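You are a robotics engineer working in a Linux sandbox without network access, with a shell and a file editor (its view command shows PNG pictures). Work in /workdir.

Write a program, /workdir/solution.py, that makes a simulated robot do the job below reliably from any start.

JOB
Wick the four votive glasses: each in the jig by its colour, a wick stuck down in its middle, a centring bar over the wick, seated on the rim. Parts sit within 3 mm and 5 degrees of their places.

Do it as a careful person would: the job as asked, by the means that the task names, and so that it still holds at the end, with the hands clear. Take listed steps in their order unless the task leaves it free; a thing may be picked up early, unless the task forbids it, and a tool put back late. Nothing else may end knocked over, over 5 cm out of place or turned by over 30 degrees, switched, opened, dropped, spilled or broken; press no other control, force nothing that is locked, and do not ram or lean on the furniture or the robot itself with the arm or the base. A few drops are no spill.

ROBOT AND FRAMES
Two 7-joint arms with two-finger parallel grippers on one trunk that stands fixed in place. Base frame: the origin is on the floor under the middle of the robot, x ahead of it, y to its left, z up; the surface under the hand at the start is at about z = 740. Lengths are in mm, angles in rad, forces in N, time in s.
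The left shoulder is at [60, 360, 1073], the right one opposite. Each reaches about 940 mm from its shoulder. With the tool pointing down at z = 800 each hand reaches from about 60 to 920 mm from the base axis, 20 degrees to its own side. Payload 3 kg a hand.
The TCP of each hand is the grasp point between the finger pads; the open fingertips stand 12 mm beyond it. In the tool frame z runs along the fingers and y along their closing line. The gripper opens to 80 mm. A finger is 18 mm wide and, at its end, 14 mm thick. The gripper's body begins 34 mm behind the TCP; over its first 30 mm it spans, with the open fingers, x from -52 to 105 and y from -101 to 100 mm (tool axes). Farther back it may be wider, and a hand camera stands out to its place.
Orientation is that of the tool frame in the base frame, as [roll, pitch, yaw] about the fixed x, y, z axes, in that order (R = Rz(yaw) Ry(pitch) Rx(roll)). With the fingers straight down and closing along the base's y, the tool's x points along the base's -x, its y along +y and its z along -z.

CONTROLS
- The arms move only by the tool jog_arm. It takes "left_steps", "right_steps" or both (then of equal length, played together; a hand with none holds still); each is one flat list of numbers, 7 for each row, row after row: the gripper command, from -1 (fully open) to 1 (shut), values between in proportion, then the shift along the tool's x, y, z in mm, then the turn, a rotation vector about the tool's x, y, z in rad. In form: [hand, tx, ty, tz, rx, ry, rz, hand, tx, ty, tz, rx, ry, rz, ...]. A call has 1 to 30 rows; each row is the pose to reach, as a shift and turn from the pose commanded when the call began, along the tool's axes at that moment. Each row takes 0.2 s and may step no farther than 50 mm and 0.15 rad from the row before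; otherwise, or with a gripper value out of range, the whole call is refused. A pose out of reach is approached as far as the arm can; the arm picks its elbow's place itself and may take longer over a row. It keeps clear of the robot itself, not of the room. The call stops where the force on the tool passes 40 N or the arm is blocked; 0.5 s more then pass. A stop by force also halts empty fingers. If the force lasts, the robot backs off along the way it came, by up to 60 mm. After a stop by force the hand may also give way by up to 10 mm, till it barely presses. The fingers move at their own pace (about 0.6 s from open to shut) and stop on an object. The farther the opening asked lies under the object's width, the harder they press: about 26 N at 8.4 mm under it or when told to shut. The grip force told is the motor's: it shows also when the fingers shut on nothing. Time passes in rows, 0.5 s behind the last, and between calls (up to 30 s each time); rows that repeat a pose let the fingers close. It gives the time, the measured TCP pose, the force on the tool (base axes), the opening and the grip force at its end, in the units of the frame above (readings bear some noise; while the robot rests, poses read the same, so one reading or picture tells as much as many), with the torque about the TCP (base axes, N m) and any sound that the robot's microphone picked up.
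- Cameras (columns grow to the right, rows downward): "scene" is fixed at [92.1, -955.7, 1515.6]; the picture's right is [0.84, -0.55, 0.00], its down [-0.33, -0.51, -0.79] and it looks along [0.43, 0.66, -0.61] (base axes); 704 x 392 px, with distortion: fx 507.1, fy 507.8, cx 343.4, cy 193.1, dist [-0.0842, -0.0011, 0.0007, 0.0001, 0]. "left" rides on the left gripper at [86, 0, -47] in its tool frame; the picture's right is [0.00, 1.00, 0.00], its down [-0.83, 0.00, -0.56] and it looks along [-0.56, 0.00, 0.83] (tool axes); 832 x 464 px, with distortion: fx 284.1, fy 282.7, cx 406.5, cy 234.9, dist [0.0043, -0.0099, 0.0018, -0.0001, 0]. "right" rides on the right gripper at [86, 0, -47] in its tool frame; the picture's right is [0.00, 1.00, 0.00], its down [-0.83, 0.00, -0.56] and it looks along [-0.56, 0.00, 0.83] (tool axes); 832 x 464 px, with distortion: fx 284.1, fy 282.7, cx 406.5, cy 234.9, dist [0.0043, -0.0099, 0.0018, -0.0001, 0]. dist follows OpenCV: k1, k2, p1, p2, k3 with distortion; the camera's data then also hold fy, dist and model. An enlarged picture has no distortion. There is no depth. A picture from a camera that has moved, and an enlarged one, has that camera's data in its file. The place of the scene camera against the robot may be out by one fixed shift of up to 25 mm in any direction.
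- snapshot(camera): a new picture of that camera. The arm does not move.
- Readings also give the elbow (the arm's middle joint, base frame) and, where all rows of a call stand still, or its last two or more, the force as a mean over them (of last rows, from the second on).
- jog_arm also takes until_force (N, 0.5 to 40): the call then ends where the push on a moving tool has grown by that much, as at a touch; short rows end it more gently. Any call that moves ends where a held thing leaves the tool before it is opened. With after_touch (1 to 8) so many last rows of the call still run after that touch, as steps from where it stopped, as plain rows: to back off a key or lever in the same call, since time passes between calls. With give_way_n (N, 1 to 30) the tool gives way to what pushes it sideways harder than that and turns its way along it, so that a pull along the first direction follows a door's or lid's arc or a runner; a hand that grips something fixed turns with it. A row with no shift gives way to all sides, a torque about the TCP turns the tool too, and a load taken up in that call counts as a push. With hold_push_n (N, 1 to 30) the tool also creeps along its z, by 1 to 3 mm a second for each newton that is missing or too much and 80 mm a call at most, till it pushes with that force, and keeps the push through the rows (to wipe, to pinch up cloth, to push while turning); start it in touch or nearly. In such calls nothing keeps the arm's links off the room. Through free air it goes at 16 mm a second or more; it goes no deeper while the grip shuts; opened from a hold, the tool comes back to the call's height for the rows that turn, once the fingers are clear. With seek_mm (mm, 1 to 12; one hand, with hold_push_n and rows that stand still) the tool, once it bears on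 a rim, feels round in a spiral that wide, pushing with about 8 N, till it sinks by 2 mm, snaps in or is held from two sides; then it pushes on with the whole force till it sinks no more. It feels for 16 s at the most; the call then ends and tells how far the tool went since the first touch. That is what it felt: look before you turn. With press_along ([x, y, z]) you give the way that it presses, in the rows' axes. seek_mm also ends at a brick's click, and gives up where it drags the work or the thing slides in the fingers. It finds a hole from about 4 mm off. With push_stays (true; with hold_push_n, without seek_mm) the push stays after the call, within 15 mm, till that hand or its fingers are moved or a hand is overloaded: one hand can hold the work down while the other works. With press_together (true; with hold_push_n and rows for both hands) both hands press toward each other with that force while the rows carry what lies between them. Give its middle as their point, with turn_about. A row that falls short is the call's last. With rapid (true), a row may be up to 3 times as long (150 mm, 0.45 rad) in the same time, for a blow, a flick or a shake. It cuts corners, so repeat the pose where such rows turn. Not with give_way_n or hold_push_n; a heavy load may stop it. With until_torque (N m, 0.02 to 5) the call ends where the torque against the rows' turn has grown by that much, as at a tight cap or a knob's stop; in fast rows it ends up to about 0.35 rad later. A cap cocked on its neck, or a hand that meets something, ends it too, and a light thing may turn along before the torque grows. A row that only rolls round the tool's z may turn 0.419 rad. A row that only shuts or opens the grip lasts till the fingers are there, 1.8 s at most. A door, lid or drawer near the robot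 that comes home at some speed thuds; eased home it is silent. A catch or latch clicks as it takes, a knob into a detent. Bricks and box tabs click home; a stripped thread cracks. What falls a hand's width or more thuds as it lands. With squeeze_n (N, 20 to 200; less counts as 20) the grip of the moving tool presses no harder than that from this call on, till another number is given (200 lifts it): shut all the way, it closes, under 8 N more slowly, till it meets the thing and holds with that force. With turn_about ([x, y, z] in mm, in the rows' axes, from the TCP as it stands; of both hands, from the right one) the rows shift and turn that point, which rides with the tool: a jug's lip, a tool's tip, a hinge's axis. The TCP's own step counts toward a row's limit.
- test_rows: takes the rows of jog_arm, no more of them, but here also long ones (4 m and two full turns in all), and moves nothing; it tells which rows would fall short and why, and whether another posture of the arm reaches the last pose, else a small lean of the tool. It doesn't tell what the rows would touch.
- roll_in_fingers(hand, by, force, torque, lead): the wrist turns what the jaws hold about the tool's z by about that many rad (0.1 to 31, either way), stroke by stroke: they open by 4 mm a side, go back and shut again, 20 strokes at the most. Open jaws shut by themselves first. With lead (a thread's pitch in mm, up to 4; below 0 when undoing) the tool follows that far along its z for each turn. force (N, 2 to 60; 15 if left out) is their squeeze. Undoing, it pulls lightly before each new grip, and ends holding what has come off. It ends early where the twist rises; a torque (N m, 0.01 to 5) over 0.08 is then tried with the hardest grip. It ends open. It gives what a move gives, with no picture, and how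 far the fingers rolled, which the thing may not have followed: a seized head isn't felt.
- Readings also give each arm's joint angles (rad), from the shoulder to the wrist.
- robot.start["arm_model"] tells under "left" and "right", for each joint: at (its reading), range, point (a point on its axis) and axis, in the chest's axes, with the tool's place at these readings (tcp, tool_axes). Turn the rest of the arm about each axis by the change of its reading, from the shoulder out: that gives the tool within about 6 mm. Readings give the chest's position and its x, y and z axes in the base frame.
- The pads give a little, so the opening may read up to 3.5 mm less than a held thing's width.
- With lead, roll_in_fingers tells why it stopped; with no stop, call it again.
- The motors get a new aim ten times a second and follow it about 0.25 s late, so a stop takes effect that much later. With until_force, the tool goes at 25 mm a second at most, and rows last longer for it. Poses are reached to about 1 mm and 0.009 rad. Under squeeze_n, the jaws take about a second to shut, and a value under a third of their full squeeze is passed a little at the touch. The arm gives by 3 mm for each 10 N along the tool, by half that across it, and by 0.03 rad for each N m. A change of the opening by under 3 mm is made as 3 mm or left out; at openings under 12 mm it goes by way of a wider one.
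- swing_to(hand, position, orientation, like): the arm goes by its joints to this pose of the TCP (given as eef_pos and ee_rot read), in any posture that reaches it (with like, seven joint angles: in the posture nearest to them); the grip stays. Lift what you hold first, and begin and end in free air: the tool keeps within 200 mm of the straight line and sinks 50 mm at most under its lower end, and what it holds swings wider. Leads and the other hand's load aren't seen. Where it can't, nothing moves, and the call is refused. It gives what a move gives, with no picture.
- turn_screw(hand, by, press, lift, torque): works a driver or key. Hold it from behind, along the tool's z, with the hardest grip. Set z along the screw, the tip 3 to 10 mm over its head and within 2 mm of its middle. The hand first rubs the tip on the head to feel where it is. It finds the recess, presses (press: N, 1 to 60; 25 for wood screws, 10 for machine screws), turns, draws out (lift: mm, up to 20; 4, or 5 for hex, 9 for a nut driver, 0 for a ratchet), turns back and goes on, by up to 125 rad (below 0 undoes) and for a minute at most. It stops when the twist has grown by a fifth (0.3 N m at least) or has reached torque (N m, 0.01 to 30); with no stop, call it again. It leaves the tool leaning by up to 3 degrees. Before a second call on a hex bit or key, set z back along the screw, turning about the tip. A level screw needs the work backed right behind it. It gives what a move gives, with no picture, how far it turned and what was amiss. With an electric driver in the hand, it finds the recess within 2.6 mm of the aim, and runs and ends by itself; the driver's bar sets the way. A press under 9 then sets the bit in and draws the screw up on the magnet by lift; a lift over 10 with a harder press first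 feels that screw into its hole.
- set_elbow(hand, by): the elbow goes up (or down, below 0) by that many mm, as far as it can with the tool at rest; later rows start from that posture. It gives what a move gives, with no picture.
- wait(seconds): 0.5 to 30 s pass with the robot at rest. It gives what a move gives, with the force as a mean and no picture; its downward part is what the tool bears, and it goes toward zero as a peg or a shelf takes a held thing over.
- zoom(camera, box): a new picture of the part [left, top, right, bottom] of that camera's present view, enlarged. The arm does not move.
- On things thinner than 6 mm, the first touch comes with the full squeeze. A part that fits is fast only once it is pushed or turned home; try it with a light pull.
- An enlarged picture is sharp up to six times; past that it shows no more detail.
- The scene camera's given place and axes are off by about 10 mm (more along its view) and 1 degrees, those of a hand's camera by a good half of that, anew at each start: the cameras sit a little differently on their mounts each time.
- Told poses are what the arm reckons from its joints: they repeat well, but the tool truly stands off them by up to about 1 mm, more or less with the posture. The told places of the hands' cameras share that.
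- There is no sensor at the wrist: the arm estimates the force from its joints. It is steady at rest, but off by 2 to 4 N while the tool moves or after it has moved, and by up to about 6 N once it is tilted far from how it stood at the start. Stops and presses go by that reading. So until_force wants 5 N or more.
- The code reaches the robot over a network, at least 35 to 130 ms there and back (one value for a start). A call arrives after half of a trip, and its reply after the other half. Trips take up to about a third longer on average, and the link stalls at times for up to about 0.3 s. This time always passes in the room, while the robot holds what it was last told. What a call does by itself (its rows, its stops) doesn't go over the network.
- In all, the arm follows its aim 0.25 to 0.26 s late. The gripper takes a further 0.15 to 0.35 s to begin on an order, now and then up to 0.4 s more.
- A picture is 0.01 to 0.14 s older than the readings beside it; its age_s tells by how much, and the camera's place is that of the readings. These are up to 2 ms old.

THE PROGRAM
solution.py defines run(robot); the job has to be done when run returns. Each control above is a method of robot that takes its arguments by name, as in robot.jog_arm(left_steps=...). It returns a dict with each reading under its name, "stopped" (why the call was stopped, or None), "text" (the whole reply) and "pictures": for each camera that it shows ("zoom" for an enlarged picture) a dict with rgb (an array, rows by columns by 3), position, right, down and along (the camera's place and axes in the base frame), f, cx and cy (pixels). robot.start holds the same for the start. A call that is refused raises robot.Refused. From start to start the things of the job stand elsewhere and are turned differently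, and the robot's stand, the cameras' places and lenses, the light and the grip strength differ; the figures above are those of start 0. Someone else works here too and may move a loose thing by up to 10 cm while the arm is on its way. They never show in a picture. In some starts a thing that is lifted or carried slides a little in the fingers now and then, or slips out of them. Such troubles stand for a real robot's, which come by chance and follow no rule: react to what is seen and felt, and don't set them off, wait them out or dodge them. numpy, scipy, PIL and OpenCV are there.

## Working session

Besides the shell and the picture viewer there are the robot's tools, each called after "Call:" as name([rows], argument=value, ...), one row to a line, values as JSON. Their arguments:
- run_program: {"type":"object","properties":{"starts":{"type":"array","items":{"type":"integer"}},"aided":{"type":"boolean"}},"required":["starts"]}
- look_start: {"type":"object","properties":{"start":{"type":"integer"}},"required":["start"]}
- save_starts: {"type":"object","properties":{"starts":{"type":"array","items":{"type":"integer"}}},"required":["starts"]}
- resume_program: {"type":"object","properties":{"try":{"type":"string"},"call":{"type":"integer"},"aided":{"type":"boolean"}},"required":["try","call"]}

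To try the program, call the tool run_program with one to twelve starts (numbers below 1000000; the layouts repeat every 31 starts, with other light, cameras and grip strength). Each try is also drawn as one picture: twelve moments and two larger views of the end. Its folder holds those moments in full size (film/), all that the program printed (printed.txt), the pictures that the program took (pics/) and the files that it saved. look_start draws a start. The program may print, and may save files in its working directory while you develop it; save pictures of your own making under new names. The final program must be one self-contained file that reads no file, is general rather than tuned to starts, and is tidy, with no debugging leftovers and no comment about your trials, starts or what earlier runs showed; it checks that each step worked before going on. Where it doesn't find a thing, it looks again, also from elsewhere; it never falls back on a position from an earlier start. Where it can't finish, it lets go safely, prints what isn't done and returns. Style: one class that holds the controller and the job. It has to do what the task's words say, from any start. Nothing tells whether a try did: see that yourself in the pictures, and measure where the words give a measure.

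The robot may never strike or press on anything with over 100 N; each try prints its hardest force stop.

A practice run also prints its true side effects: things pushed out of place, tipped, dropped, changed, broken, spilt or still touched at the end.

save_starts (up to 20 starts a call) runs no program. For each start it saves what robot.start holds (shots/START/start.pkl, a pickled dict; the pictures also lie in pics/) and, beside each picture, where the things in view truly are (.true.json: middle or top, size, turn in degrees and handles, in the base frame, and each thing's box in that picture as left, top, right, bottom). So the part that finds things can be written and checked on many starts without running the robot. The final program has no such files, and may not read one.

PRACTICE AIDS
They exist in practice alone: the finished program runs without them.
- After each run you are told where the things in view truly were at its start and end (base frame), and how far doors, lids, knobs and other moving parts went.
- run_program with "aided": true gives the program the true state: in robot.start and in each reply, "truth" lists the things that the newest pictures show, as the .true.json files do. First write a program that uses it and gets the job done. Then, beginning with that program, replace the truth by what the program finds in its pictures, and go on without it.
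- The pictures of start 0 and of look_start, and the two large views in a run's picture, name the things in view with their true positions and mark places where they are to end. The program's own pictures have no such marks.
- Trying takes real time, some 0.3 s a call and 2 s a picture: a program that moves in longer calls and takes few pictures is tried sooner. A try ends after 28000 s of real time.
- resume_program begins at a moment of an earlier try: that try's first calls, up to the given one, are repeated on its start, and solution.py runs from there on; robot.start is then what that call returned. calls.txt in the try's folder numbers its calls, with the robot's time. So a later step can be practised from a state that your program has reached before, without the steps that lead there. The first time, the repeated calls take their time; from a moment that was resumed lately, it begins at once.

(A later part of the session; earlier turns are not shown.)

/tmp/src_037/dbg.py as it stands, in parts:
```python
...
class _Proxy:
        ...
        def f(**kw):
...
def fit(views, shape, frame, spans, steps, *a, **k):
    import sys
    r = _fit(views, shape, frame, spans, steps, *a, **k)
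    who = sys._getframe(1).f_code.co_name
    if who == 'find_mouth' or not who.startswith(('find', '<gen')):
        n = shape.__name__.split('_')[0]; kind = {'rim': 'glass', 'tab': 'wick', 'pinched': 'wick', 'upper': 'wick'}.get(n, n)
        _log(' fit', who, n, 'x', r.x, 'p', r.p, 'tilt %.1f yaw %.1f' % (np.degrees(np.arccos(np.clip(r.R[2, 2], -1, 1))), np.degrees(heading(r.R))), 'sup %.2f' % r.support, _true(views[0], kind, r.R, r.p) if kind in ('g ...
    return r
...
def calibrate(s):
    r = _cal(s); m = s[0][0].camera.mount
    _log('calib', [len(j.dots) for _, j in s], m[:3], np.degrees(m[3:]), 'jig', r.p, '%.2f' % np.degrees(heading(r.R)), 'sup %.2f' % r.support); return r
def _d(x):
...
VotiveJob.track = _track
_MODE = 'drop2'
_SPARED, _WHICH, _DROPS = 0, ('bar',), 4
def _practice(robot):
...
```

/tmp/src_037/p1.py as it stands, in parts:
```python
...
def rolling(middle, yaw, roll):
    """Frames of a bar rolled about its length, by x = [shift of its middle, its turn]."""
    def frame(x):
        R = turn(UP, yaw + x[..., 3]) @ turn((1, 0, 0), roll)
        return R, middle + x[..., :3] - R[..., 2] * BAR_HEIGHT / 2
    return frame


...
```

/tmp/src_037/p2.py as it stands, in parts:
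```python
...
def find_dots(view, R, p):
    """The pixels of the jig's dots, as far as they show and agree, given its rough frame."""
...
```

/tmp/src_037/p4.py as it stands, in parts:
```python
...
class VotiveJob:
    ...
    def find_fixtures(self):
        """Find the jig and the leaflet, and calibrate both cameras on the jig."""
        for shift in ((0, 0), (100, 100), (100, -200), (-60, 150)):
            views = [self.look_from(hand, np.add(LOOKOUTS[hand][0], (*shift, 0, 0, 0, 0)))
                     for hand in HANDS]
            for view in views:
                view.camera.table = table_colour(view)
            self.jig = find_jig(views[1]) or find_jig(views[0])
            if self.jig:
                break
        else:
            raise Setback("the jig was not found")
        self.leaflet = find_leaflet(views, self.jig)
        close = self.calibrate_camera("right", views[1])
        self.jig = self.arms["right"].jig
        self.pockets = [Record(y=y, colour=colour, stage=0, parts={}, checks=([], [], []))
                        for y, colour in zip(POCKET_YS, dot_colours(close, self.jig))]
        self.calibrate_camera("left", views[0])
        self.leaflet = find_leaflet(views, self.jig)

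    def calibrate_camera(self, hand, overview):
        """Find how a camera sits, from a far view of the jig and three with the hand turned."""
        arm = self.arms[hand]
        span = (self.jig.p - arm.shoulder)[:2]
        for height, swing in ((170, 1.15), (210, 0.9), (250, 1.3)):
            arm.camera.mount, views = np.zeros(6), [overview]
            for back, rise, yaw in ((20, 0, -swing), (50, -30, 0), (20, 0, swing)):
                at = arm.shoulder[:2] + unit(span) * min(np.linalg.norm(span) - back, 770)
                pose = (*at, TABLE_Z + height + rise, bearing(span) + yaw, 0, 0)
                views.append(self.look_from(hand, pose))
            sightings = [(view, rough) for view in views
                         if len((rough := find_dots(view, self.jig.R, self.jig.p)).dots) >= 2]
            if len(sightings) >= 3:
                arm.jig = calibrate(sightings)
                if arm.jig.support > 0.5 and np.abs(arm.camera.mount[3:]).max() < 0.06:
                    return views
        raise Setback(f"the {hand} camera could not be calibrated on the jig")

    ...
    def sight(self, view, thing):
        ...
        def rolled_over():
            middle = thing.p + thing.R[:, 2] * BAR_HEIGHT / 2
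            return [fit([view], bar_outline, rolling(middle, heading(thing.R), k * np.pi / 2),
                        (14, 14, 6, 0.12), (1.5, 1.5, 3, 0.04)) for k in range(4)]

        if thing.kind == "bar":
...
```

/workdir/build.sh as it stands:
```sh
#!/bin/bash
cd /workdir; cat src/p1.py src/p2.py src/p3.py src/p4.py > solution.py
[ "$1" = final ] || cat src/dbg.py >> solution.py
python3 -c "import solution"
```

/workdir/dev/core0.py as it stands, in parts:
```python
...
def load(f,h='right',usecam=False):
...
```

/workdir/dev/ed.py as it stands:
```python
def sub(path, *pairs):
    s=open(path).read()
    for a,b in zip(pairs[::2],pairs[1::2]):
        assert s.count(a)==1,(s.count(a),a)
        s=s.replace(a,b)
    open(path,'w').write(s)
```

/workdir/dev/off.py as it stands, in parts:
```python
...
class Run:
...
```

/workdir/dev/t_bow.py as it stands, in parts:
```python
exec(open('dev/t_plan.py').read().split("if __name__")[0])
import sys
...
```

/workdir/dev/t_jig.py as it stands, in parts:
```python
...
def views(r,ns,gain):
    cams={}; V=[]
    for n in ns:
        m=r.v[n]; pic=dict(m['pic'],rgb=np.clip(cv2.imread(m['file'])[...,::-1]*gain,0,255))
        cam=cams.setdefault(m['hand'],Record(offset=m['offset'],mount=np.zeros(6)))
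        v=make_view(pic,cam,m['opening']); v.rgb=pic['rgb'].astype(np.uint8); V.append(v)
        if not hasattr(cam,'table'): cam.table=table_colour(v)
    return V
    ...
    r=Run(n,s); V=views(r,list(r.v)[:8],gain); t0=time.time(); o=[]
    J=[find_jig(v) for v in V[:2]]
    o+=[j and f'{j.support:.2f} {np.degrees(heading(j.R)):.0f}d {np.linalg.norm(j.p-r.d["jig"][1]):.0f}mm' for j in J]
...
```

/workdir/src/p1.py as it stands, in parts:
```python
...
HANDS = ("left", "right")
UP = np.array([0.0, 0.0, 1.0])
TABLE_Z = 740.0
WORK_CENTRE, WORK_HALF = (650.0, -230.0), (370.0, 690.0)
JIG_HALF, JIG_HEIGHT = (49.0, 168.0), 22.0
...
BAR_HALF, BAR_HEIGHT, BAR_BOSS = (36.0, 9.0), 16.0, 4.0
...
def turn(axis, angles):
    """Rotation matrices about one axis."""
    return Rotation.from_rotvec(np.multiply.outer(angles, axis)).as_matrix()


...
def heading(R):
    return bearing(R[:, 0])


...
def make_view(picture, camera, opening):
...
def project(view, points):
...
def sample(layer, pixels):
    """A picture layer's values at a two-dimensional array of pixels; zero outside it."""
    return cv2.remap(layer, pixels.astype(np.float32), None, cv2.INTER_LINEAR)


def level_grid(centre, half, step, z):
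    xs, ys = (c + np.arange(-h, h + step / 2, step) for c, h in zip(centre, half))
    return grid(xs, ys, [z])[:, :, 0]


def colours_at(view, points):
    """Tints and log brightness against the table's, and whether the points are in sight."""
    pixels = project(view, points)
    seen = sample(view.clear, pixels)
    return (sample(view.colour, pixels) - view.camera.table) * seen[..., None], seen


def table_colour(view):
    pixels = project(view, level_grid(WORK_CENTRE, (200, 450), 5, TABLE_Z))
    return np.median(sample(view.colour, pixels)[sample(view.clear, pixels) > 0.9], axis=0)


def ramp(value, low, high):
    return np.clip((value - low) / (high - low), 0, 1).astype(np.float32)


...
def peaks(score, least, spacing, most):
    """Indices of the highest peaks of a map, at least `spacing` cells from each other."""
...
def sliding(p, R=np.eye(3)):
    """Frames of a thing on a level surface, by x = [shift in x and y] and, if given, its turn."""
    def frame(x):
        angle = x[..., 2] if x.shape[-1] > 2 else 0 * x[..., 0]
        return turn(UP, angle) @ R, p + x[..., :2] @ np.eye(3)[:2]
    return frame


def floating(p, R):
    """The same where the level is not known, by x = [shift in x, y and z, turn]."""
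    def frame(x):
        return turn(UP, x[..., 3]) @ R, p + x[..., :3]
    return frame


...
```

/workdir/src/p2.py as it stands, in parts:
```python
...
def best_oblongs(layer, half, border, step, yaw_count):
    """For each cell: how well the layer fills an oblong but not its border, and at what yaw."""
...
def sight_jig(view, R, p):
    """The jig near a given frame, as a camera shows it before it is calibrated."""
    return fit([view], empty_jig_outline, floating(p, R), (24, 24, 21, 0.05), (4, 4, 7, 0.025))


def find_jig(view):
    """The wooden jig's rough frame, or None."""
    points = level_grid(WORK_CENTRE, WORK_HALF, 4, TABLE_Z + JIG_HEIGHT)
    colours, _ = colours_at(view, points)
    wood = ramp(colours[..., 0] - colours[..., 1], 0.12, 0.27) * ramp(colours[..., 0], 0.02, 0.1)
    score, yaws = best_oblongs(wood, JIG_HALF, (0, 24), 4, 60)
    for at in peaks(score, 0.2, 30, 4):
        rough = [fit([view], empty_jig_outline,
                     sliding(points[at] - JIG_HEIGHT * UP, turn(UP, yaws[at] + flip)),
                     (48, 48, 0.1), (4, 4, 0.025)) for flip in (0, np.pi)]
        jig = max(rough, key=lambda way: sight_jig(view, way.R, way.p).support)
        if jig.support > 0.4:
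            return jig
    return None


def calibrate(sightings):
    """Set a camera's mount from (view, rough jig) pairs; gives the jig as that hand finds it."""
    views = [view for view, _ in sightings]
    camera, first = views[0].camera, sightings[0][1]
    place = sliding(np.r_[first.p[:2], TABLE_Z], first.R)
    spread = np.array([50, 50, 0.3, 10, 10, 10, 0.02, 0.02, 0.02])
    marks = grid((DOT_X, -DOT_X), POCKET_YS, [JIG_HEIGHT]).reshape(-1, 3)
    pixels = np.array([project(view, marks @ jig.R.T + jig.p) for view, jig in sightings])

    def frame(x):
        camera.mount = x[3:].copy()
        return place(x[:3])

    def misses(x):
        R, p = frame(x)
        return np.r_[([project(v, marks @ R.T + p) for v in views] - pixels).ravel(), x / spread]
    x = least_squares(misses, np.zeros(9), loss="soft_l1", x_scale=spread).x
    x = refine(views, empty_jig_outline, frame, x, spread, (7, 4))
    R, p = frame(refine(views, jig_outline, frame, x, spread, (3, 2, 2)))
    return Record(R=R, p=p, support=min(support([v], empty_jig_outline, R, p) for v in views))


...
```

```bash
cd /workdir; cat > dev/sumj.py <<'E'
import sys,re,numpy as np
A=[]
for l in open(sys.argv[1]):
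    n=re.findall(r'-?\d+\.?\d*',l)
    if len(n)!=17 or 'ybpg' not in l or 'None' in l: print('!!',l.strip()[:170]); continue
    n=np.array(n,float)
    if n[0]==486: print(l.strip()); continue
    if max(abs(n[[2,5]]))>4 or max(n[[9,14]])>0.6: print('??',l.strip())
    A.append(n)
np.set_printoptions(suppress=True,linewidth=200); A=np.array(A); print(len(A)); print(A.min(0)); print(A.max(0))
E
python3 dev/sumj.py /tmp/j.txt; export OMP_NUM_THREADS=1 OPENBLAS_NUM_THREADS=1; (timeout 560 python3 dev/t_jig.py 1.8 0 2 > /tmp/j0.txt 2>&1 & timeout 560 python3 dev/t_jig.py 1.8 1 2 > /tmp/j1.txt 2>&1; wait); cat /tmp/j0.txt /tmp/j1.txt | sort | sed 's/ | /|/g' > /tmp/jg.txt; python3 dev/sumj.py /tmp/jg.txt; python3 - <<'E'
exec(open('/workdir/dev/off.py').read())
seen=json.load(open('dev/seen.json'))
B=sorted((float(np.exp(Run(n,s).d['tables']['right'][2])-8).__round__(),s) for s,n in seen.items()); print(B[:6],B[len(B)//2],B[-10:])
E
```

```text
!! 486|0.86 1d 32mm|0.78 -0d 37mm|0.86>0.87 dm 24.79 4.48|ybpg 32.27|3s
92
[405.     0.56  -1.     2.     0.59  -1.     1.     0.59   0.59   0.     0.     0.     0.59   0.57   0.     0.     3.  ]
[511.     0.93   1.    20.     0.92   1.    15.     0.93   0.94   0.13   0.07   0.05   0.93   0.93   0.02   0.01   4.  ]
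!! ~~~~~~~~~^^^^^^^^^^^^^^^^^^^^^^^^^^^^^^^^^^^^
!! S=[(v,sight_jig(v,jig.R,jig.p)) for v in W]; c=calibrate([x for x in S if x[1].support>0.3]); d=W[0].camera.mount-r.d['mounts'][h]
!! File "/workdir/dev/t_jig.py", line 20, in <module>
!! File "<string>", line 43, in calibrate
?? 405|0.66 -1d 16mm|0.72 0d 5mm|0.71>0.68 dm 1.52 0.45|ybpg 0.62|0.60>0.55 dm 1.56 0.38|6s
?? 412|0.78 0d 4mm|0.80 0d 5mm|0.69>0.69 dm 0.96 0.59|ybpg 0.28|0.77>0.75 dm 0.80 0.29|4s
?? 413|0.66 -0d 8mm|0.48 -177d 904mm|0.61>0.54 dm 1.91 0.77|ybpg 0.90|0.68>0.53 dm 0.79 0.60|4s
?? 414|0.79 1d 5mm|0.41 11d 882mm|0.85>0.83 dm 0.50 0.51|ybpg 0.24|0.87>0.86 dm 0.61 0.13|4s
!! 415|0.50 -170d 894mm|0.47 -0d 14mm|0.00>0.30 dm 21.54 1.62|bgyp 903.09|0.00>0.36 dm 8.52 0.86|4s
!! 416|0.45 -161d 855mm|0.42 -176d 832mm|0.00>0.43 dm 37.49 1.18|gbpy 873.07|0.00>0.38 dm 11.41 1.59|4s
?? 417|0.70 -0d 13mm|0.68 -0d 6mm|0.69>0.68 dm 0.49 0.69|ybpg 0.25|0.67>0.67 dm 2.03 0.33|4s
?? 419|0.44 1d 9mm|0.79 0d 1mm|0.80>0.77 dm 0.49 0.70|ybpg 0.28|0.54>0.52 dm 1.75 0.39|4s
?? 420|0.74 -0d 5mm|0.67 -0d 9mm|0.75>0.73 dm 0.65 0.16|ybpg 0.06|0.79>0.79 dm 0.57 0.11|5s
?? 421|0.68 -0d 8mm|0.77 0d 3mm|0.77>0.77 dm 0.74 0.37|ybpg 0.19|0.69>0.67 dm 0.53 0.15|4s
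?? 422|0.57 1d 11mm|0.72 -0d 6mm|0.72>0.69 dm 0.69 0.78|ybpg 0.30|0.61>0.59 dm 1.11 0.32|6s
?? 423|0.60 1d 8mm|0.69 0d 8mm|0.69>0.68 dm 0.93 0.24|ybpg 0.42|0.52>0.41 dm 1.86 0.51|5s
?? 424|0.89 0d 4mm|0.45 9d 844mm|0.78>0.78 dm 1.02 0.18|ybpg 0.19|0.90>0.91 dm 0.27 0.07|3s
?? 426|0.56 7d 913mm|0.59 -1d 3mm|0.56>0.55 dm 0.98 0.44|ybpg 0.40|0.55>0.55 dm 0.91 0.42|4s
?? 427|0.69 -1d 3mm|0.66 1d 6mm|0.76>0.74 dm 1.12 0.23|ybpg 0.31|0.56>0.49 dm 2.85 0.33|4s
!! 428|0.78 0d 8mm|None|0.41>0.42 dm 2.46 1.33|pgby 0.87|0.78>0.77 dm 0.31 0.06|5s
?? 430|0.52 -0d 6mm|0.62 -0d 3mm|0.70>0.68 dm 1.02 0.51|ybpg 1.06|0.36>0.37 dm 4.33 0.85|5s
?? 431|0.47 11d 903mm|0.77 -0d 11mm|0.79>0.77 dm 0.68 0.29|ybpg 0.15|0.55>0.57 dm 1.09 0.23|5s
?? 432|0.49 0d 7mm|0.81 0d 7mm|0.79>0.79 dm 0.64 0.25|ybpg 0.06|0.57>0.44 dm 2.00 0.51|4s
?? 433|0.56 -0d 5mm|0.54 -0d 8mm|0.49>0.51 dm 0.69 0.74|ybpg 0.32|0.51>0.48 dm 1.59 0.32|6s
?? 435|0.82 -0d 4mm|0.73 0d 7mm|0.79>0.79 dm 0.93 0.22|ybpg 0.55|0.85>0.83 dm 0.49 0.19|3s
?? 436|0.48 1d 8mm|0.45 -0d 7mm|0.45>0.42 dm 1.56 1.64|ybpg 1.62|0.48>0.45 dm 2.20 0.38|5s
?? 440|0.63 0d 18mm|0.83 1d 8mm|0.83>0.81 dm 0.85 0.50|ybpg 0.26|0.82>0.83 dm 0.38 0.10|3s
?? 442|0.73 0d 8mm|0.68 1d 10mm|0.77>0.76 dm 0.68 0.13|ybpg 0.20|0.74>0.74 dm 0.62 0.10|4s
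?? 444|0.53 -164d 829mm|0.83 0d 7mm|0.74>0.74 dm 0.89 0.21|ybpg 0.37|0.51>0.51 dm 0.72 0.18|5s
?? 446|0.63 8d 907mm|0.82 0d 5mm|0.79>0.80 dm 0.47 0.21|ybpg 0.08|0.50>0.49 dm 1.44 0.17|3s
?? 450|0.59 -0d 5mm|0.81 0d 9mm|0.76>0.76 dm 0.60 0.08|ybpg 0.37|0.62>0.57 dm 1.25 0.40|4s
?? 454|0.77 0d 5mm|0.62 0d 7mm|0.66>0.66 dm 1.59 0.43|ybpg 0.22|0.76>0.75 dm 0.44 0.12|4s
?? 456|0.67 -0d 7mm|0.41 -178d 903mm|0.69>0.60 dm 1.27 0.88|ybpg 0.34|0.69>0.69 dm 0.93 0.36|4s
?? 458|0.55 -0d 85mm|0.74 0d 9mm|0.84>0.84 dm 0.77 0.11|ybpg 0.40|0.73>0.74 dm 0.89 0.24|3s
!! 460|0.83 -1d 6mm|None|0.71>0.67 dm 0.97 0.48|ybpg 0.70|0.83>0.82 dm 0.47 0.12|3s
!! 462|0.56 11d 874mm|None|0.00>0.47 dm 28.21 1.87|ygbp 866.07|0.00>0.55 dm 7.71 0.40|5s
?? 466|0.68 0d 12mm|0.69 -0d 12mm|0.69>0.73 dm 0.54 0.23|ybpg 0.21|0.79>0.79 dm 0.74 0.11|4s
?? 470|0.67 0d 5mm|0.85 -0d 9mm|0.83>0.85 dm 0.84 0.12|ybpg 0.19|0.79>0.76 dm 0.36 0.35|3s
?? 474|0.64 0d 14mm|0.71 -0d 6mm|0.71>0.69 dm 1.16 0.25|ybpg 0.15|0.63>0.65 dm 0.27 0.27|4s
?? 479|0.82 1d 15mm|0.78 -0d 8mm|0.78>0.78 dm 0.72 0.48|ybpg 0.38|0.83>0.82 dm 0.70 0.12|4s
!! 481|0.50 0d 14mm|None|0.45>0.45 dm 1.33 0.76|ybpg 1.02|0.46>0.47 dm 0.75 0.27|6s
?? 483|0.68 -0d 5mm|0.48 5d 823mm|0.64>0.62 dm 1.44 0.53|ybpg 1.05|0.67>0.64 dm 1.80 0.36|4s
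!! 486|0.51 -163d 943mm|None|0.00>0.39 dm 27.71 4.23|bygp 947.43|4s
?? 488|0.78 -0d 2mm|0.83 0d 4mm|0.81>0.83 dm 0.53 0.13|ybpg 0.09|0.79>0.78 dm 1.08 0.19|3s
?? 490|0.73 1d 9mm|0.63 0d 9mm|0.60>0.64 dm 0.66 0.48|ybpg 0.61|0.73>0.71 dm 0.85 0.30|5s
?? 492|0.41 -0d 21mm|0.63 0d 7mm|0.59>0.59 dm 1.24 0.50|ybpg 1.10|0.49>0.44 dm 2.21 0.26|5s
!! 502|0.51 -0d 90mm|0.45 0d 172mm|0.56>0.56 dm 0.92 0.86|bpgy 83.63|0.51>0.49 dm 1.65 0.55|4s
?? 504|0.58 0d 3mm|0.49 0d 8mm|0.57>0.57 dm 0.95 0.31|ybpg 1.50|0.54>0.38 dm 2.23 0.42|5s
!! 506|0.44 -168d 847mm|0.44 -177d 886mm|0.00>0.46 dm 13.72 1.84|bpyg 867.59|0.00>0.31 dm 35.55 0.71|3s
?? 508|0.43 1d 1mm|0.69 1d 10mm|0.64>0.62 dm 1.97 0.87|ybpg 0.86|0.43>0.39 dm 1.46 0.34|5s
?? 510|0.80 -0d 13mm|0.72 0d 13mm|0.85>0.86 dm 0.61 0.10|ybpg 0.20|0.81>0.80 dm 0.72 0.18|3s
!! IndexError: list index out of range
!! Traceback (most recent call last):
51
[ 405.      0.41 -164.      1.      0.41 -178.      1.      0.45    0.42    0.02    0.      0.      0.36    0.37    0.05    0.01    3.  ]
[510.     0.89  11.   913.     0.91  11.   904.     0.91   0.91   1.97   1.64   1.62   0.91   0.91   4.33   0.85   6.  ]
[(92, '418'), (106, '425'), (107, '461'), (112, '476'), (113, '407'), (113, '429')] (144, '470') [(174, '455'), (178, '507'), (181, '415'), (189, '437'), (191, '506'), (193, '473'), (199, '428'), (206, '504'), (227, '486'), (243, '462')]
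```

```bash
cd /workdir; python3 - <<'E'
import sys; sys.path.insert(0,'dev')
from ed import sub
s=open('src/p2.py').read()
a=s.index('def find_jig(view'); b=s.index('def calibrate(')
s=s[:a]+'''def find_jig(views):
    """The rough frame of the wooden oblong that looks most like the jig, or None."""
    points, rough = level_grid(WORK_CENTRE, WORK_HALF, 4, TABLE_Z + JIG_HEIGHT), []
    for view in views:
        red, blue, _ = np.moveaxis(colours_at(view, points)[0], -1, 0)
        wood = ramp(red - blue, 0.12, 0.27) * ramp(red, 0.02, 0.1)
        score, yaws = best_oblongs(wood, JIG_HALF, (0, 24), 4, 60)
        for at, flip in itertools.product(peaks(score, 0.2, 30, 3), (0, np.pi)):
            frame = sliding(points[at] - JIG_HEIGHT * UP, turn(UP, yaws[at] + flip))
            jig = fit([view], empty_jig_outline, frame, (48, 96, 0.1), (4, 4, 0.025))
            jig.support = np.mean([sight_jig(v, jig.R, jig.p).support for v in views])
            rough.append(jig)
    return max((j for j in rough if j.support > 0.42), key=lambda j: j.support, default=None)


'''+s[b:]
open('src/p2.py','w').write(s)
sub('src/p4.py','find_jig(views[1]) or find_jig(views[0])','find_jig(views)',
'''if len((rough := find_dots(view, self.jig.R, self.jig.p)).dots) >= 2]''','''if (rough := sight_jig(view, self.jig.R, self.jig.p)).support > 0.42]''',
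'''arm.jig.support > 0.5 and''','''arm.jig.support > 0.42 and''',
'''            return [fit([view], bar_outline, rolling(middle, heading(thing.R), k * np.pi / 2),
                        (14, 14, 6, 0.12), (1.5, 1.5, 3, 0.04)) for k in range(4)]
''','''            return [fit([view], bar_outline, floating(middle - R[:, 2] * BAR_HEIGHT / 2, R),
                        (14, 14, 6, 0.12), (1.5, 1.5, 3, 0.04))
                    for R in thing.R @ turn((1, 0, 0), np.arange(4) * np.pi / 2)]
''')
sub('dev/t_jig.py','''    J=[find_jig(v) for v in V[:2]]''','''    J=[find_jig(V[:2])]*2''','''c=calibrate([x for x in S if x[1].support>0.3])''','''c=calibrate([x for x in S if x[1].support>0.42] or S)''')
sub('dev/t_plan.py','find_jig(v)','find_jig([v])')
sub('dev/sumj.py','>0.6','>2')
sub('src/dbg.py','[len(j.dots) for _, j in s]','[round(float(j.support), 2) for _, j in s]',"_MODE = 'drop2'\n","_MODE = 'dry'\n")
E
./build.sh; awk 'length>100' src/p?.py; grep -n "rolling\|find_dot" src/*.py; export OMP_NUM_THREADS=1 OPENBLAS_NUM_THREADS=1; (nohup python3 dev/t_jig.py 1.5 0 1 > /tmp/jg.txt 2>&1 &)
```

```text
(no output)
```

Call:
save_starts(starts=[1000,1001,1002,1003,1004,1005,1006,1007,1008,1009,1010,1011,1012,1013,1014,1015,1016,1017,1018,1019])

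```text
shots/1000: start.pkl, pics/000_scene.true.json, pics/000_right.true.json, pics/000_left.true.json
shots/1001: start.pkl, pics/000_scene.true.json, pics/000_right.true.json, pics/000_left.true.json
shots/1002: start.pkl, pics/000_scene.true.json, pics/000_right.true.json, pics/000_left.true.json
shots/1003: start.pkl, pics/000_scene.true.json, pics/000_right.true.json, pics/000_left.true.json
shots/1004: start.pkl, pics/000_scene.true.json, pics/000_right.true.json, pics/000_left.true.json
shots/1005: start.pkl, pics/000_scene.true.json, pics/000_right.true.json, pics/000_left.true.json
shots/1006: start.pkl, pics/000_scene.true.json, pics/000_right.true.json, pics/000_left.true.json
shots/1007: start.pkl, pics/000_scene.true.json, pics/000_right.true.json, pics/000_left.true.json
shots/1008: start.pkl, pics/000_scene.true.json, pics/000_right.true.json, pics/000_left.true.json
shots/1009: start.pkl, pics/000_scene.true.json, pics/000_right.true.json, pics/000_left.true.json
shots/1010: start.pkl, pics/000_scene.true.json, pics/000_right.true.json, pics/000_left.true.json
shots/1011: start.pkl, pics/000_scene.true.json, pics/000_right.true.json, pics/000_left.true.json
shots/1012: start.pkl, pics/000_scene.true.json, pics/000_right.true.json, pics/000_left.true.json
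shots/1013: start.pkl, pics/000_scene.true.json, pics/000_right.true.json, pics/000_left.true.json
shots/1014: start.pkl, pics/000_scene.true.json, pics/000_right.true.json, pics/000_left.true.json
shots/1015: start.pkl, pics/000_scene.true.json, pics/000_right.true.json, pics/000_left.true.json
shots/1016: start.pkl, pics/000_scene.true.json, pics/000_right.true.json, pics/000_left.true.json
shots/1017: start.pkl, pics/000_scene.true.json, pics/000_right.true.json, pics/000_left.true.json
shots/1018: start.pkl, pics/000_scene.true.json, pics/000_right.true.json, pics/000_left.true.json
shots/1019: start.pkl, pics/000_scene.true.json, pics/000_right.true.json, pics/000_left.true.json
```

Call:
save_starts(starts=[1020,1021,1022,1023,1024,1025,1026,1027,1028,1029,1030,1031,1032,1033,1034,1035,1036,1037,1038,1039])

```text
shots/1020: start.pkl, pics/000_scene.true.json, pics/000_right.true.json, pics/000_left.true.json
shots/1021: start.pkl, pics/000_scene.true.json, pics/000_right.true.json, pics/000_left.true.json
shots/1022: start.pkl, pics/000_scene.true.json, pics/000_right.true.json, pics/000_left.true.json
shots/1023: start.pkl, pics/000_scene.true.json, pics/000_right.true.json, pics/000_left.true.json
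shots/1024: start.pkl, pics/000_scene.true.json, pics/000_right.true.json, pics/000_left.true.json
shots/1025: start.pkl, pics/000_scene.true.json, pics/000_right.true.json, pics/000_left.true.json
shots/1026: start.pkl, pics/000_scene.true.json, pics/000_right.true.json, pics/000_left.true.json
shots/1027: start.pkl, pics/000_scene.true.json, pics/000_right.true.json, pics/000_left.true.json
shots/1028: start.pkl, pics/000_scene.true.json, pics/000_right.true.json, pics/000_left.true.json
shots/1029: start.pkl, pics/000_scene.true.json, pics/000_right.true.json, pics/000_left.true.json
shots/1030: start.pkl, pics/000_scene.true.json, pics/000_right.true.json, pics/000_left.true.json
shots/1031: start.pkl, pics/000_scene.true.json, pics/000_right.true.json, pics/000_left.true.json
shots/1032: start.pkl, pics/000_scene.true.json, pics/000_right.true.json, pics/000_left.true.json
shots/1033: start.pkl, pics/000_scene.true.json, pics/000_right.true.json, pics/000_left.true.json
shots/1034: start.pkl, pics/000_scene.true.json, pics/000_right.true.json, pics/000_left.true.json
shots/1035: start.pkl, pics/000_scene.true.json, pics/000_right.true.json, pics/000_left.true.json
shots/1036: start.pkl, pics/000_scene.true.json, pics/000_right.true.json, pics/000_left.true.json
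shots/1037: start.pkl, pics/000_scene.true.json, pics/000_right.true.json, pics/000_left.true.json
shots/1038: start.pkl, pics/000_scene.true.json, pics/000_right.true.json, pics/000_left.true.json
shots/1039: start.pkl, pics/000_scene.true.json, pics/000_right.true.json, pics/000_left.true.json
```

Call:
save_starts(starts=[1040,1041,1042,1043,1044,1045,1046,1047,1048,1049,1050,1051,1052,1053,1054,1055,1056,1057,1058,1059])

```text
shots/1040: start.pkl, pics/000_scene.true.json, pics/000_right.true.json, pics/000_left.true.json
shots/1041: start.pkl, pics/000_scene.true.json, pics/000_right.true.json, pics/000_left.true.json
shots/1042: start.pkl, pics/000_scene.true.json, pics/000_right.true.json, pics/000_left.true.json
shots/1043: start.pkl, pics/000_scene.true.json, pics/000_right.true.json, pics/000_left.true.json
shots/1044: start.pkl, pics/000_scene.true.json, pics/000_right.true.json, pics/000_left.true.json
shots/1045: start.pkl, pics/000_scene.true.json, pics/000_right.true.json, pics/000_left.true.json
shots/1046: start.pkl, pics/000_scene.true.json, pics/000_right.true.json, pics/000_left.true.json
shots/1047: start.pkl, pics/000_scene.true.json, pics/000_right.true.json, pics/000_left.true.json
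shots/1048: start.pkl, pics/000_scene.true.json, pics/000_right.true.json, pics/000_left.true.json
shots/1049: start.pkl, pics/000_scene.true.json, pics/000_right.true.json, pics/000_left.true.json
shots/1050: start.pkl, pics/000_scene.true.json, pics/000_right.true.json, pics/000_left.true.json
shots/1051: start.pkl, pics/000_scene.true.json, pics/000_right.true.json, pics/000_left.true.json
shots/1052: start.pkl, pics/000_scene.true.json, pics/000_right.true.json, pics/000_left.true.json
shots/1053: start.pkl, pics/000_scene.true.json, pics/000_right.true.json, pics/000_left.true.json
shots/1054: start.pkl, pics/000_scene.true.json, pics/000_right.true.json, pics/000_left.true.json
shots/1055: start.pkl, pics/000_scene.true.json, pics/000_right.true.json, pics/000_left.true.json
shots/1056: start.pkl, pics/000_scene.true.json, pics/000_right.true.json, pics/000_left.true.json
shots/1057: start.pkl, pics/000_scene.true.json, pics/000_right.true.json, pics/000_left.true.json
shots/1058: start.pkl, pics/000_scene.true.json, pics/000_right.true.json, pics/000_left.true.json
shots/1059: start.pkl, pics/000_scene.true.json, pics/000_right.true.json, pics/000_left.true.json
```

Call:
save_starts(starts=[1060,1061,1062,1063,1064,1065,1066,1067,1068,1069,1070,1071,1072,1073,1074,1075,1076,1077,1078,1079])

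```text
shots/1060: start.pkl, pics/000_scene.true.json, pics/000_right.true.json, pics/000_left.true.json
shots/1061: start.pkl, pics/000_scene.true.json, pics/000_right.true.json, pics/000_left.true.json
shots/1062: start.pkl, pics/000_scene.true.json, pics/000_right.true.json, pics/000_left.true.json
shots/1063: start.pkl, pics/000_scene.true.json, pics/000_right.true.json, pics/000_left.true.json
shots/1064: start.pkl, pics/000_scene.true.json, pics/000_right.true.json, pics/000_left.true.json
shots/1065: start.pkl, pics/000_scene.true.json, pics/000_right.true.json, pics/000_left.true.json
shots/1066: start.pkl, pics/000_scene.true.json, pics/000_right.true.json, pics/000_left.true.json
shots/1067: start.pkl, pics/000_scene.true.json, pics/000_right.true.json, pics/000_left.true.json
shots/1068: start.pkl, pics/000_scene.true.json, pics/000_right.true.json, pics/000_left.true.json
shots/1069: start.pkl, pics/000_scene.true.json, pics/000_right.true.json, pics/000_left.true.json
shots/1070: start.pkl, pics/000_scene.true.json, pics/000_right.true.json, pics/000_left.true.json
shots/1071: start.pkl, pics/000_scene.true.json, pics/000_right.true.json, pics/000_left.true.json
shots/1072: start.pkl, pics/000_scene.true.json, pics/000_right.true.json, pics/000_left.true.json
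shots/1073: start.pkl, pics/000_scene.true.json, pics/000_right.true.json, pics/000_left.true.json
shots/1074: start.pkl, pics/000_scene.true.json, pics/000_right.true.json, pics/000_left.true.json
shots/1075: start.pkl, pics/000_scene.true.json, pics/000_right.true.json, pics/000_left.true.json
shots/1076: start.pkl, pics/000_scene.true.json, pics/000_right.true.json, pics/000_left.true.json
shots/1077: start.pkl, pics/000_scene.true.json, pics/000_right.true.json, pics/000_left.true.json
shots/1078: start.pkl, pics/000_scene.true.json, pics/000_right.true.json, pics/000_left.true.json
shots/1079: start.pkl, pics/000_scene.true.json, pics/000_right.true.json, pics/000_left.true.json
```

Call:
save_starts(starts=[1080,1081,1082,1083,1084,1085,1086,1087,1088,1089,1090,1091,1092,1093,1094,1095,1096,1097,1098,1099])

```text
shots/1080: start.pkl, pics/000_scene.true.json, pics/000_right.true.json, pics/000_left.true.json
shots/1081: start.pkl, pics/000_scene.true.json, pics/000_right.true.json, pics/000_left.true.json
shots/1082: start.pkl, pics/000_scene.true.json, pics/000_right.true.json, pics/000_left.true.json
shots/1083: start.pkl, pics/000_scene.true.json, pics/000_right.true.json, pics/000_left.true.json
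shots/1084: start.pkl, pics/000_scene.true.json, pics/000_right.true.json, pics/000_left.true.json
shots/1085: start.pkl, pics/000_scene.true.json, pics/000_right.true.json, pics/000_left.true.json
shots/1086: start.pkl, pics/000_scene.true.json, pics/000_right.true.json, pics/000_left.true.json
shots/1087: start.pkl, pics/000_scene.true.json, pics/000_right.true.json, pics/000_left.true.json
shots/1088: start.pkl, pics/000_scene.true.json, pics/000_right.true.json, pics/000_left.true.json
shots/1089: start.pkl, pics/000_scene.true.json, pics/000_right.true.json, pics/000_left.true.json
shots/1090: start.pkl, pics/000_scene.true.json, pics/000_right.true.json, pics/000_left.true.json
shots/1091: start.pkl, pics/000_scene.true.json, pics/000_right.true.json, pics/000_left.true.json
shots/1092: start.pkl, pics/000_scene.true.json, pics/000_right.true.json, pics/000_left.true.json
shots/1093: start.pkl, pics/000_scene.true.json, pics/000_right.true.json, pics/000_left.true.json
shots/1094: start.pkl, pics/000_scene.true.json, pics/000_right.true.json, pics/000_left.true.json
shots/1095: start.pkl, pics/000_scene.true.json, pics/000_right.true.json, pics/000_left.true.json
shots/1096: start.pkl, pics/000_scene.true.json, pics/000_right.true.json, pics/000_left.true.json
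shots/1097: start.pkl, pics/000_scene.true.json, pics/000_right.true.json, pics/000_left.true.json
shots/1098: start.pkl, pics/000_scene.true.json, pics/000_right.true.json, pics/000_left.true.json
shots/1099: start.pkl, pics/000_scene.true.json, pics/000_right.true.json, pics/000_left.true.json
```

Call:
save_starts(starts=[1100,1101,1102,1103,1104,1105,1106,1107,1108,1109,1110,1111,1112,1113,1114,1115,1116,1117,1118,1119])

```text
shots/1100: start.pkl, pics/000_scene.true.json, pics/000_right.true.json, pics/000_left.true.json
shots/1101: start.pkl, pics/000_scene.true.json, pics/000_right.true.json, pics/000_left.true.json
shots/1102: start.pkl, pics/000_scene.true.json, pics/000_right.true.json, pics/000_left.true.json
shots/1103: start.pkl, pics/000_scene.true.json, pics/000_right.true.json, pics/000_left.true.json
shots/1104: start.pkl, pics/000_scene.true.json, pics/000_right.true.json, pics/000_left.true.json
shots/1105: start.pkl, pics/000_scene.true.json, pics/000_right.true.json, pics/000_left.true.json
shots/1106: start.pkl, pics/000_scene.true.json, pics/000_right.true.json, pics/000_left.true.json
shots/1107: start.pkl, pics/000_scene.true.json, pics/000_right.true.json, pics/000_left.true.json
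shots/1108: start.pkl, pics/000_scene.true.json, pics/000_right.true.json, pics/000_left.true.json
shots/1109: start.pkl, pics/000_scene.true.json, pics/000_right.true.json, pics/000_left.true.json
shots/1110: start.pkl, pics/000_scene.true.json, pics/000_right.true.json, pics/000_left.true.json
shots/1111: start.pkl, pics/000_scene.true.json, pics/000_right.true.json, pics/000_left.true.json
shots/1112: start.pkl, pics/000_scene.true.json, pics/000_right.true.json, pics/000_left.true.json
shots/1113: start.pkl, pics/000_scene.true.json, pics/000_right.true.json, pics/000_left.true.json
shots/1114: start.pkl, pics/000_scene.true.json, pics/000_right.true.json, pics/000_left.true.json
shots/1115: start.pkl, pics/000_scene.true.json, pics/000_right.true.json, pics/000_left.true.json
shots/1116: start.pkl, pics/000_scene.true.json, pics/000_right.true.json, pics/000_left.true.json
shots/1117: start.pkl, pics/000_scene.true.json, pics/000_right.true.json, pics/000_left.true.json
shots/1118: start.pkl, pics/000_scene.true.json, pics/000_right.true.json, pics/000_left.true.json
shots/1119: start.pkl, pics/000_scene.true.json, pics/000_right.true.json, pics/000_left.true.json
```

```bash
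cd /workdir; sed 's/ | /|/g' /tmp/jg.txt > /tmp/j.txt; python3 dev/sumj.py /tmp/j.txt; cat > dev/light.py <<'E'
exec(open('/workdir/dev/off.py').read())
rows=[]
for d in sorted(glob.glob('shots/*/start.pkl')):
    s=int(d.split('/')[1]); st=pickle.load(open(d,'rb'))
    for h in HANDS:
        pic=st['pictures'][h]; cam=Record(offset=np.zeros(3),mount=np.zeros(6)); v=make_view(pic,cam,80); t=table_colour(v)
        px=project(v,level_grid((650,-230),(220,480),5,TABLE_Z)); ok=sample(v.clear,px)>0.9; im=sample(v.image,px)[ok]
        g=cv2.cvtColor(np.asarray(pic['rgb']),cv2.COLOR_RGB2GRAY).astype(np.float32)
        gr=lambda s_: np.percentile(np.hypot(*np.gradient(cv2.GaussianBlur(g,(0,0),s_))),99.7)
        rows.append((s,h[0],np.percentile(im[:,1],10),np.median(im[:,1]),(im.max(1)>240).mean(),t[0],t[1],v.faint/np.median(im[:,1])*100,gr(0.6)/gr(2.5)))
for k,name in enumerate(('p10','median','sat','red','blue','grain','sharp'),2):
    R=sorted(rows,key=lambda r:r[k]); f=lambda L:' '.join(f'{r[0]}{r[1]}:{r[k]:.2f}' for r in L)
    print(name,f(R[:4]),'...%.2f...'%R[len(R)//2][k],f(R[-7 if name=='sat' else -4:]))
E
python3 dev/light.py
```

```text
!! 462|0.50 11d 874mm|0.50 11d 874mm|0.00>0.46 dm 28.29 1.57|ygbp 868.24|0.00>0.53 dm 7.82 0.39|9s
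?? 473|0.59 0d 3mm|0.59 0d 3mm|0.63>0.64 dm 0.69 0.52|ybpg 0.49|0.52>0.41 dm 3.26 1.03|9s
!! 486|0.56 -1d 37mm|0.56 -1d 37mm|0.62>0.62 dm 24.87 4.02|ybpg 32.04|8s
91
[405.     0.59  -1.     2.     0.59  -1.     2.     0.5    0.53   0.     0.     0.     0.52   0.41   0.     0.     7.  ]
[511.     0.92   1.    20.     0.92   1.    20.     0.93   0.94   1.98   0.92   1.08   0.93   0.93   3.26   1.03  10.  ]
p10 1037r:55.17 1116r:56.03 1087r:60.69 1107l:60.71 ...92.65... 1083r:138.39 1113r:149.35 0l:151.74 1002r:158.77
median 1017r:83.83 1107l:85.12 1116r:87.93 1r:88.25 ...141.84... 103l:212.56 1030r:214.04 1002r:218.37 1058r:228.64
sat 1l:0.00 1r:0.00 1001l:0.00 1003r:0.00 ...0.00... 1044r:0.17 1002r:0.18 1030l:0.20 1119l:0.23 1072l:0.27 1030r:0.33 1058r:0.47
red 1100r:-0.20 30r:-0.17 1072l:-0.17 1021l:-0.17 ...-0.07... 1014l:0.01 1108l:0.02 1047l:0.03 111l:0.04
blue 1105r:-0.14 1028r:-0.13 1060r:-0.13 1061r:-0.13 ...-0.04... 9l:0.04 1033r:0.05 1021l:0.07 1071l:0.08
grain 1010r:1.23 24r:1.32 0r:1.33 118r:1.37 ...2.62... 1016l:4.67 1037l:4.73 1116r:4.88 1l:5.05
sharp 1029r:1.87 1019l:1.87 1031r:1.87 1114r:1.88 ...2.33... 1028r:2.95 1018l:2.97 22l:3.02 25r:3.16
```

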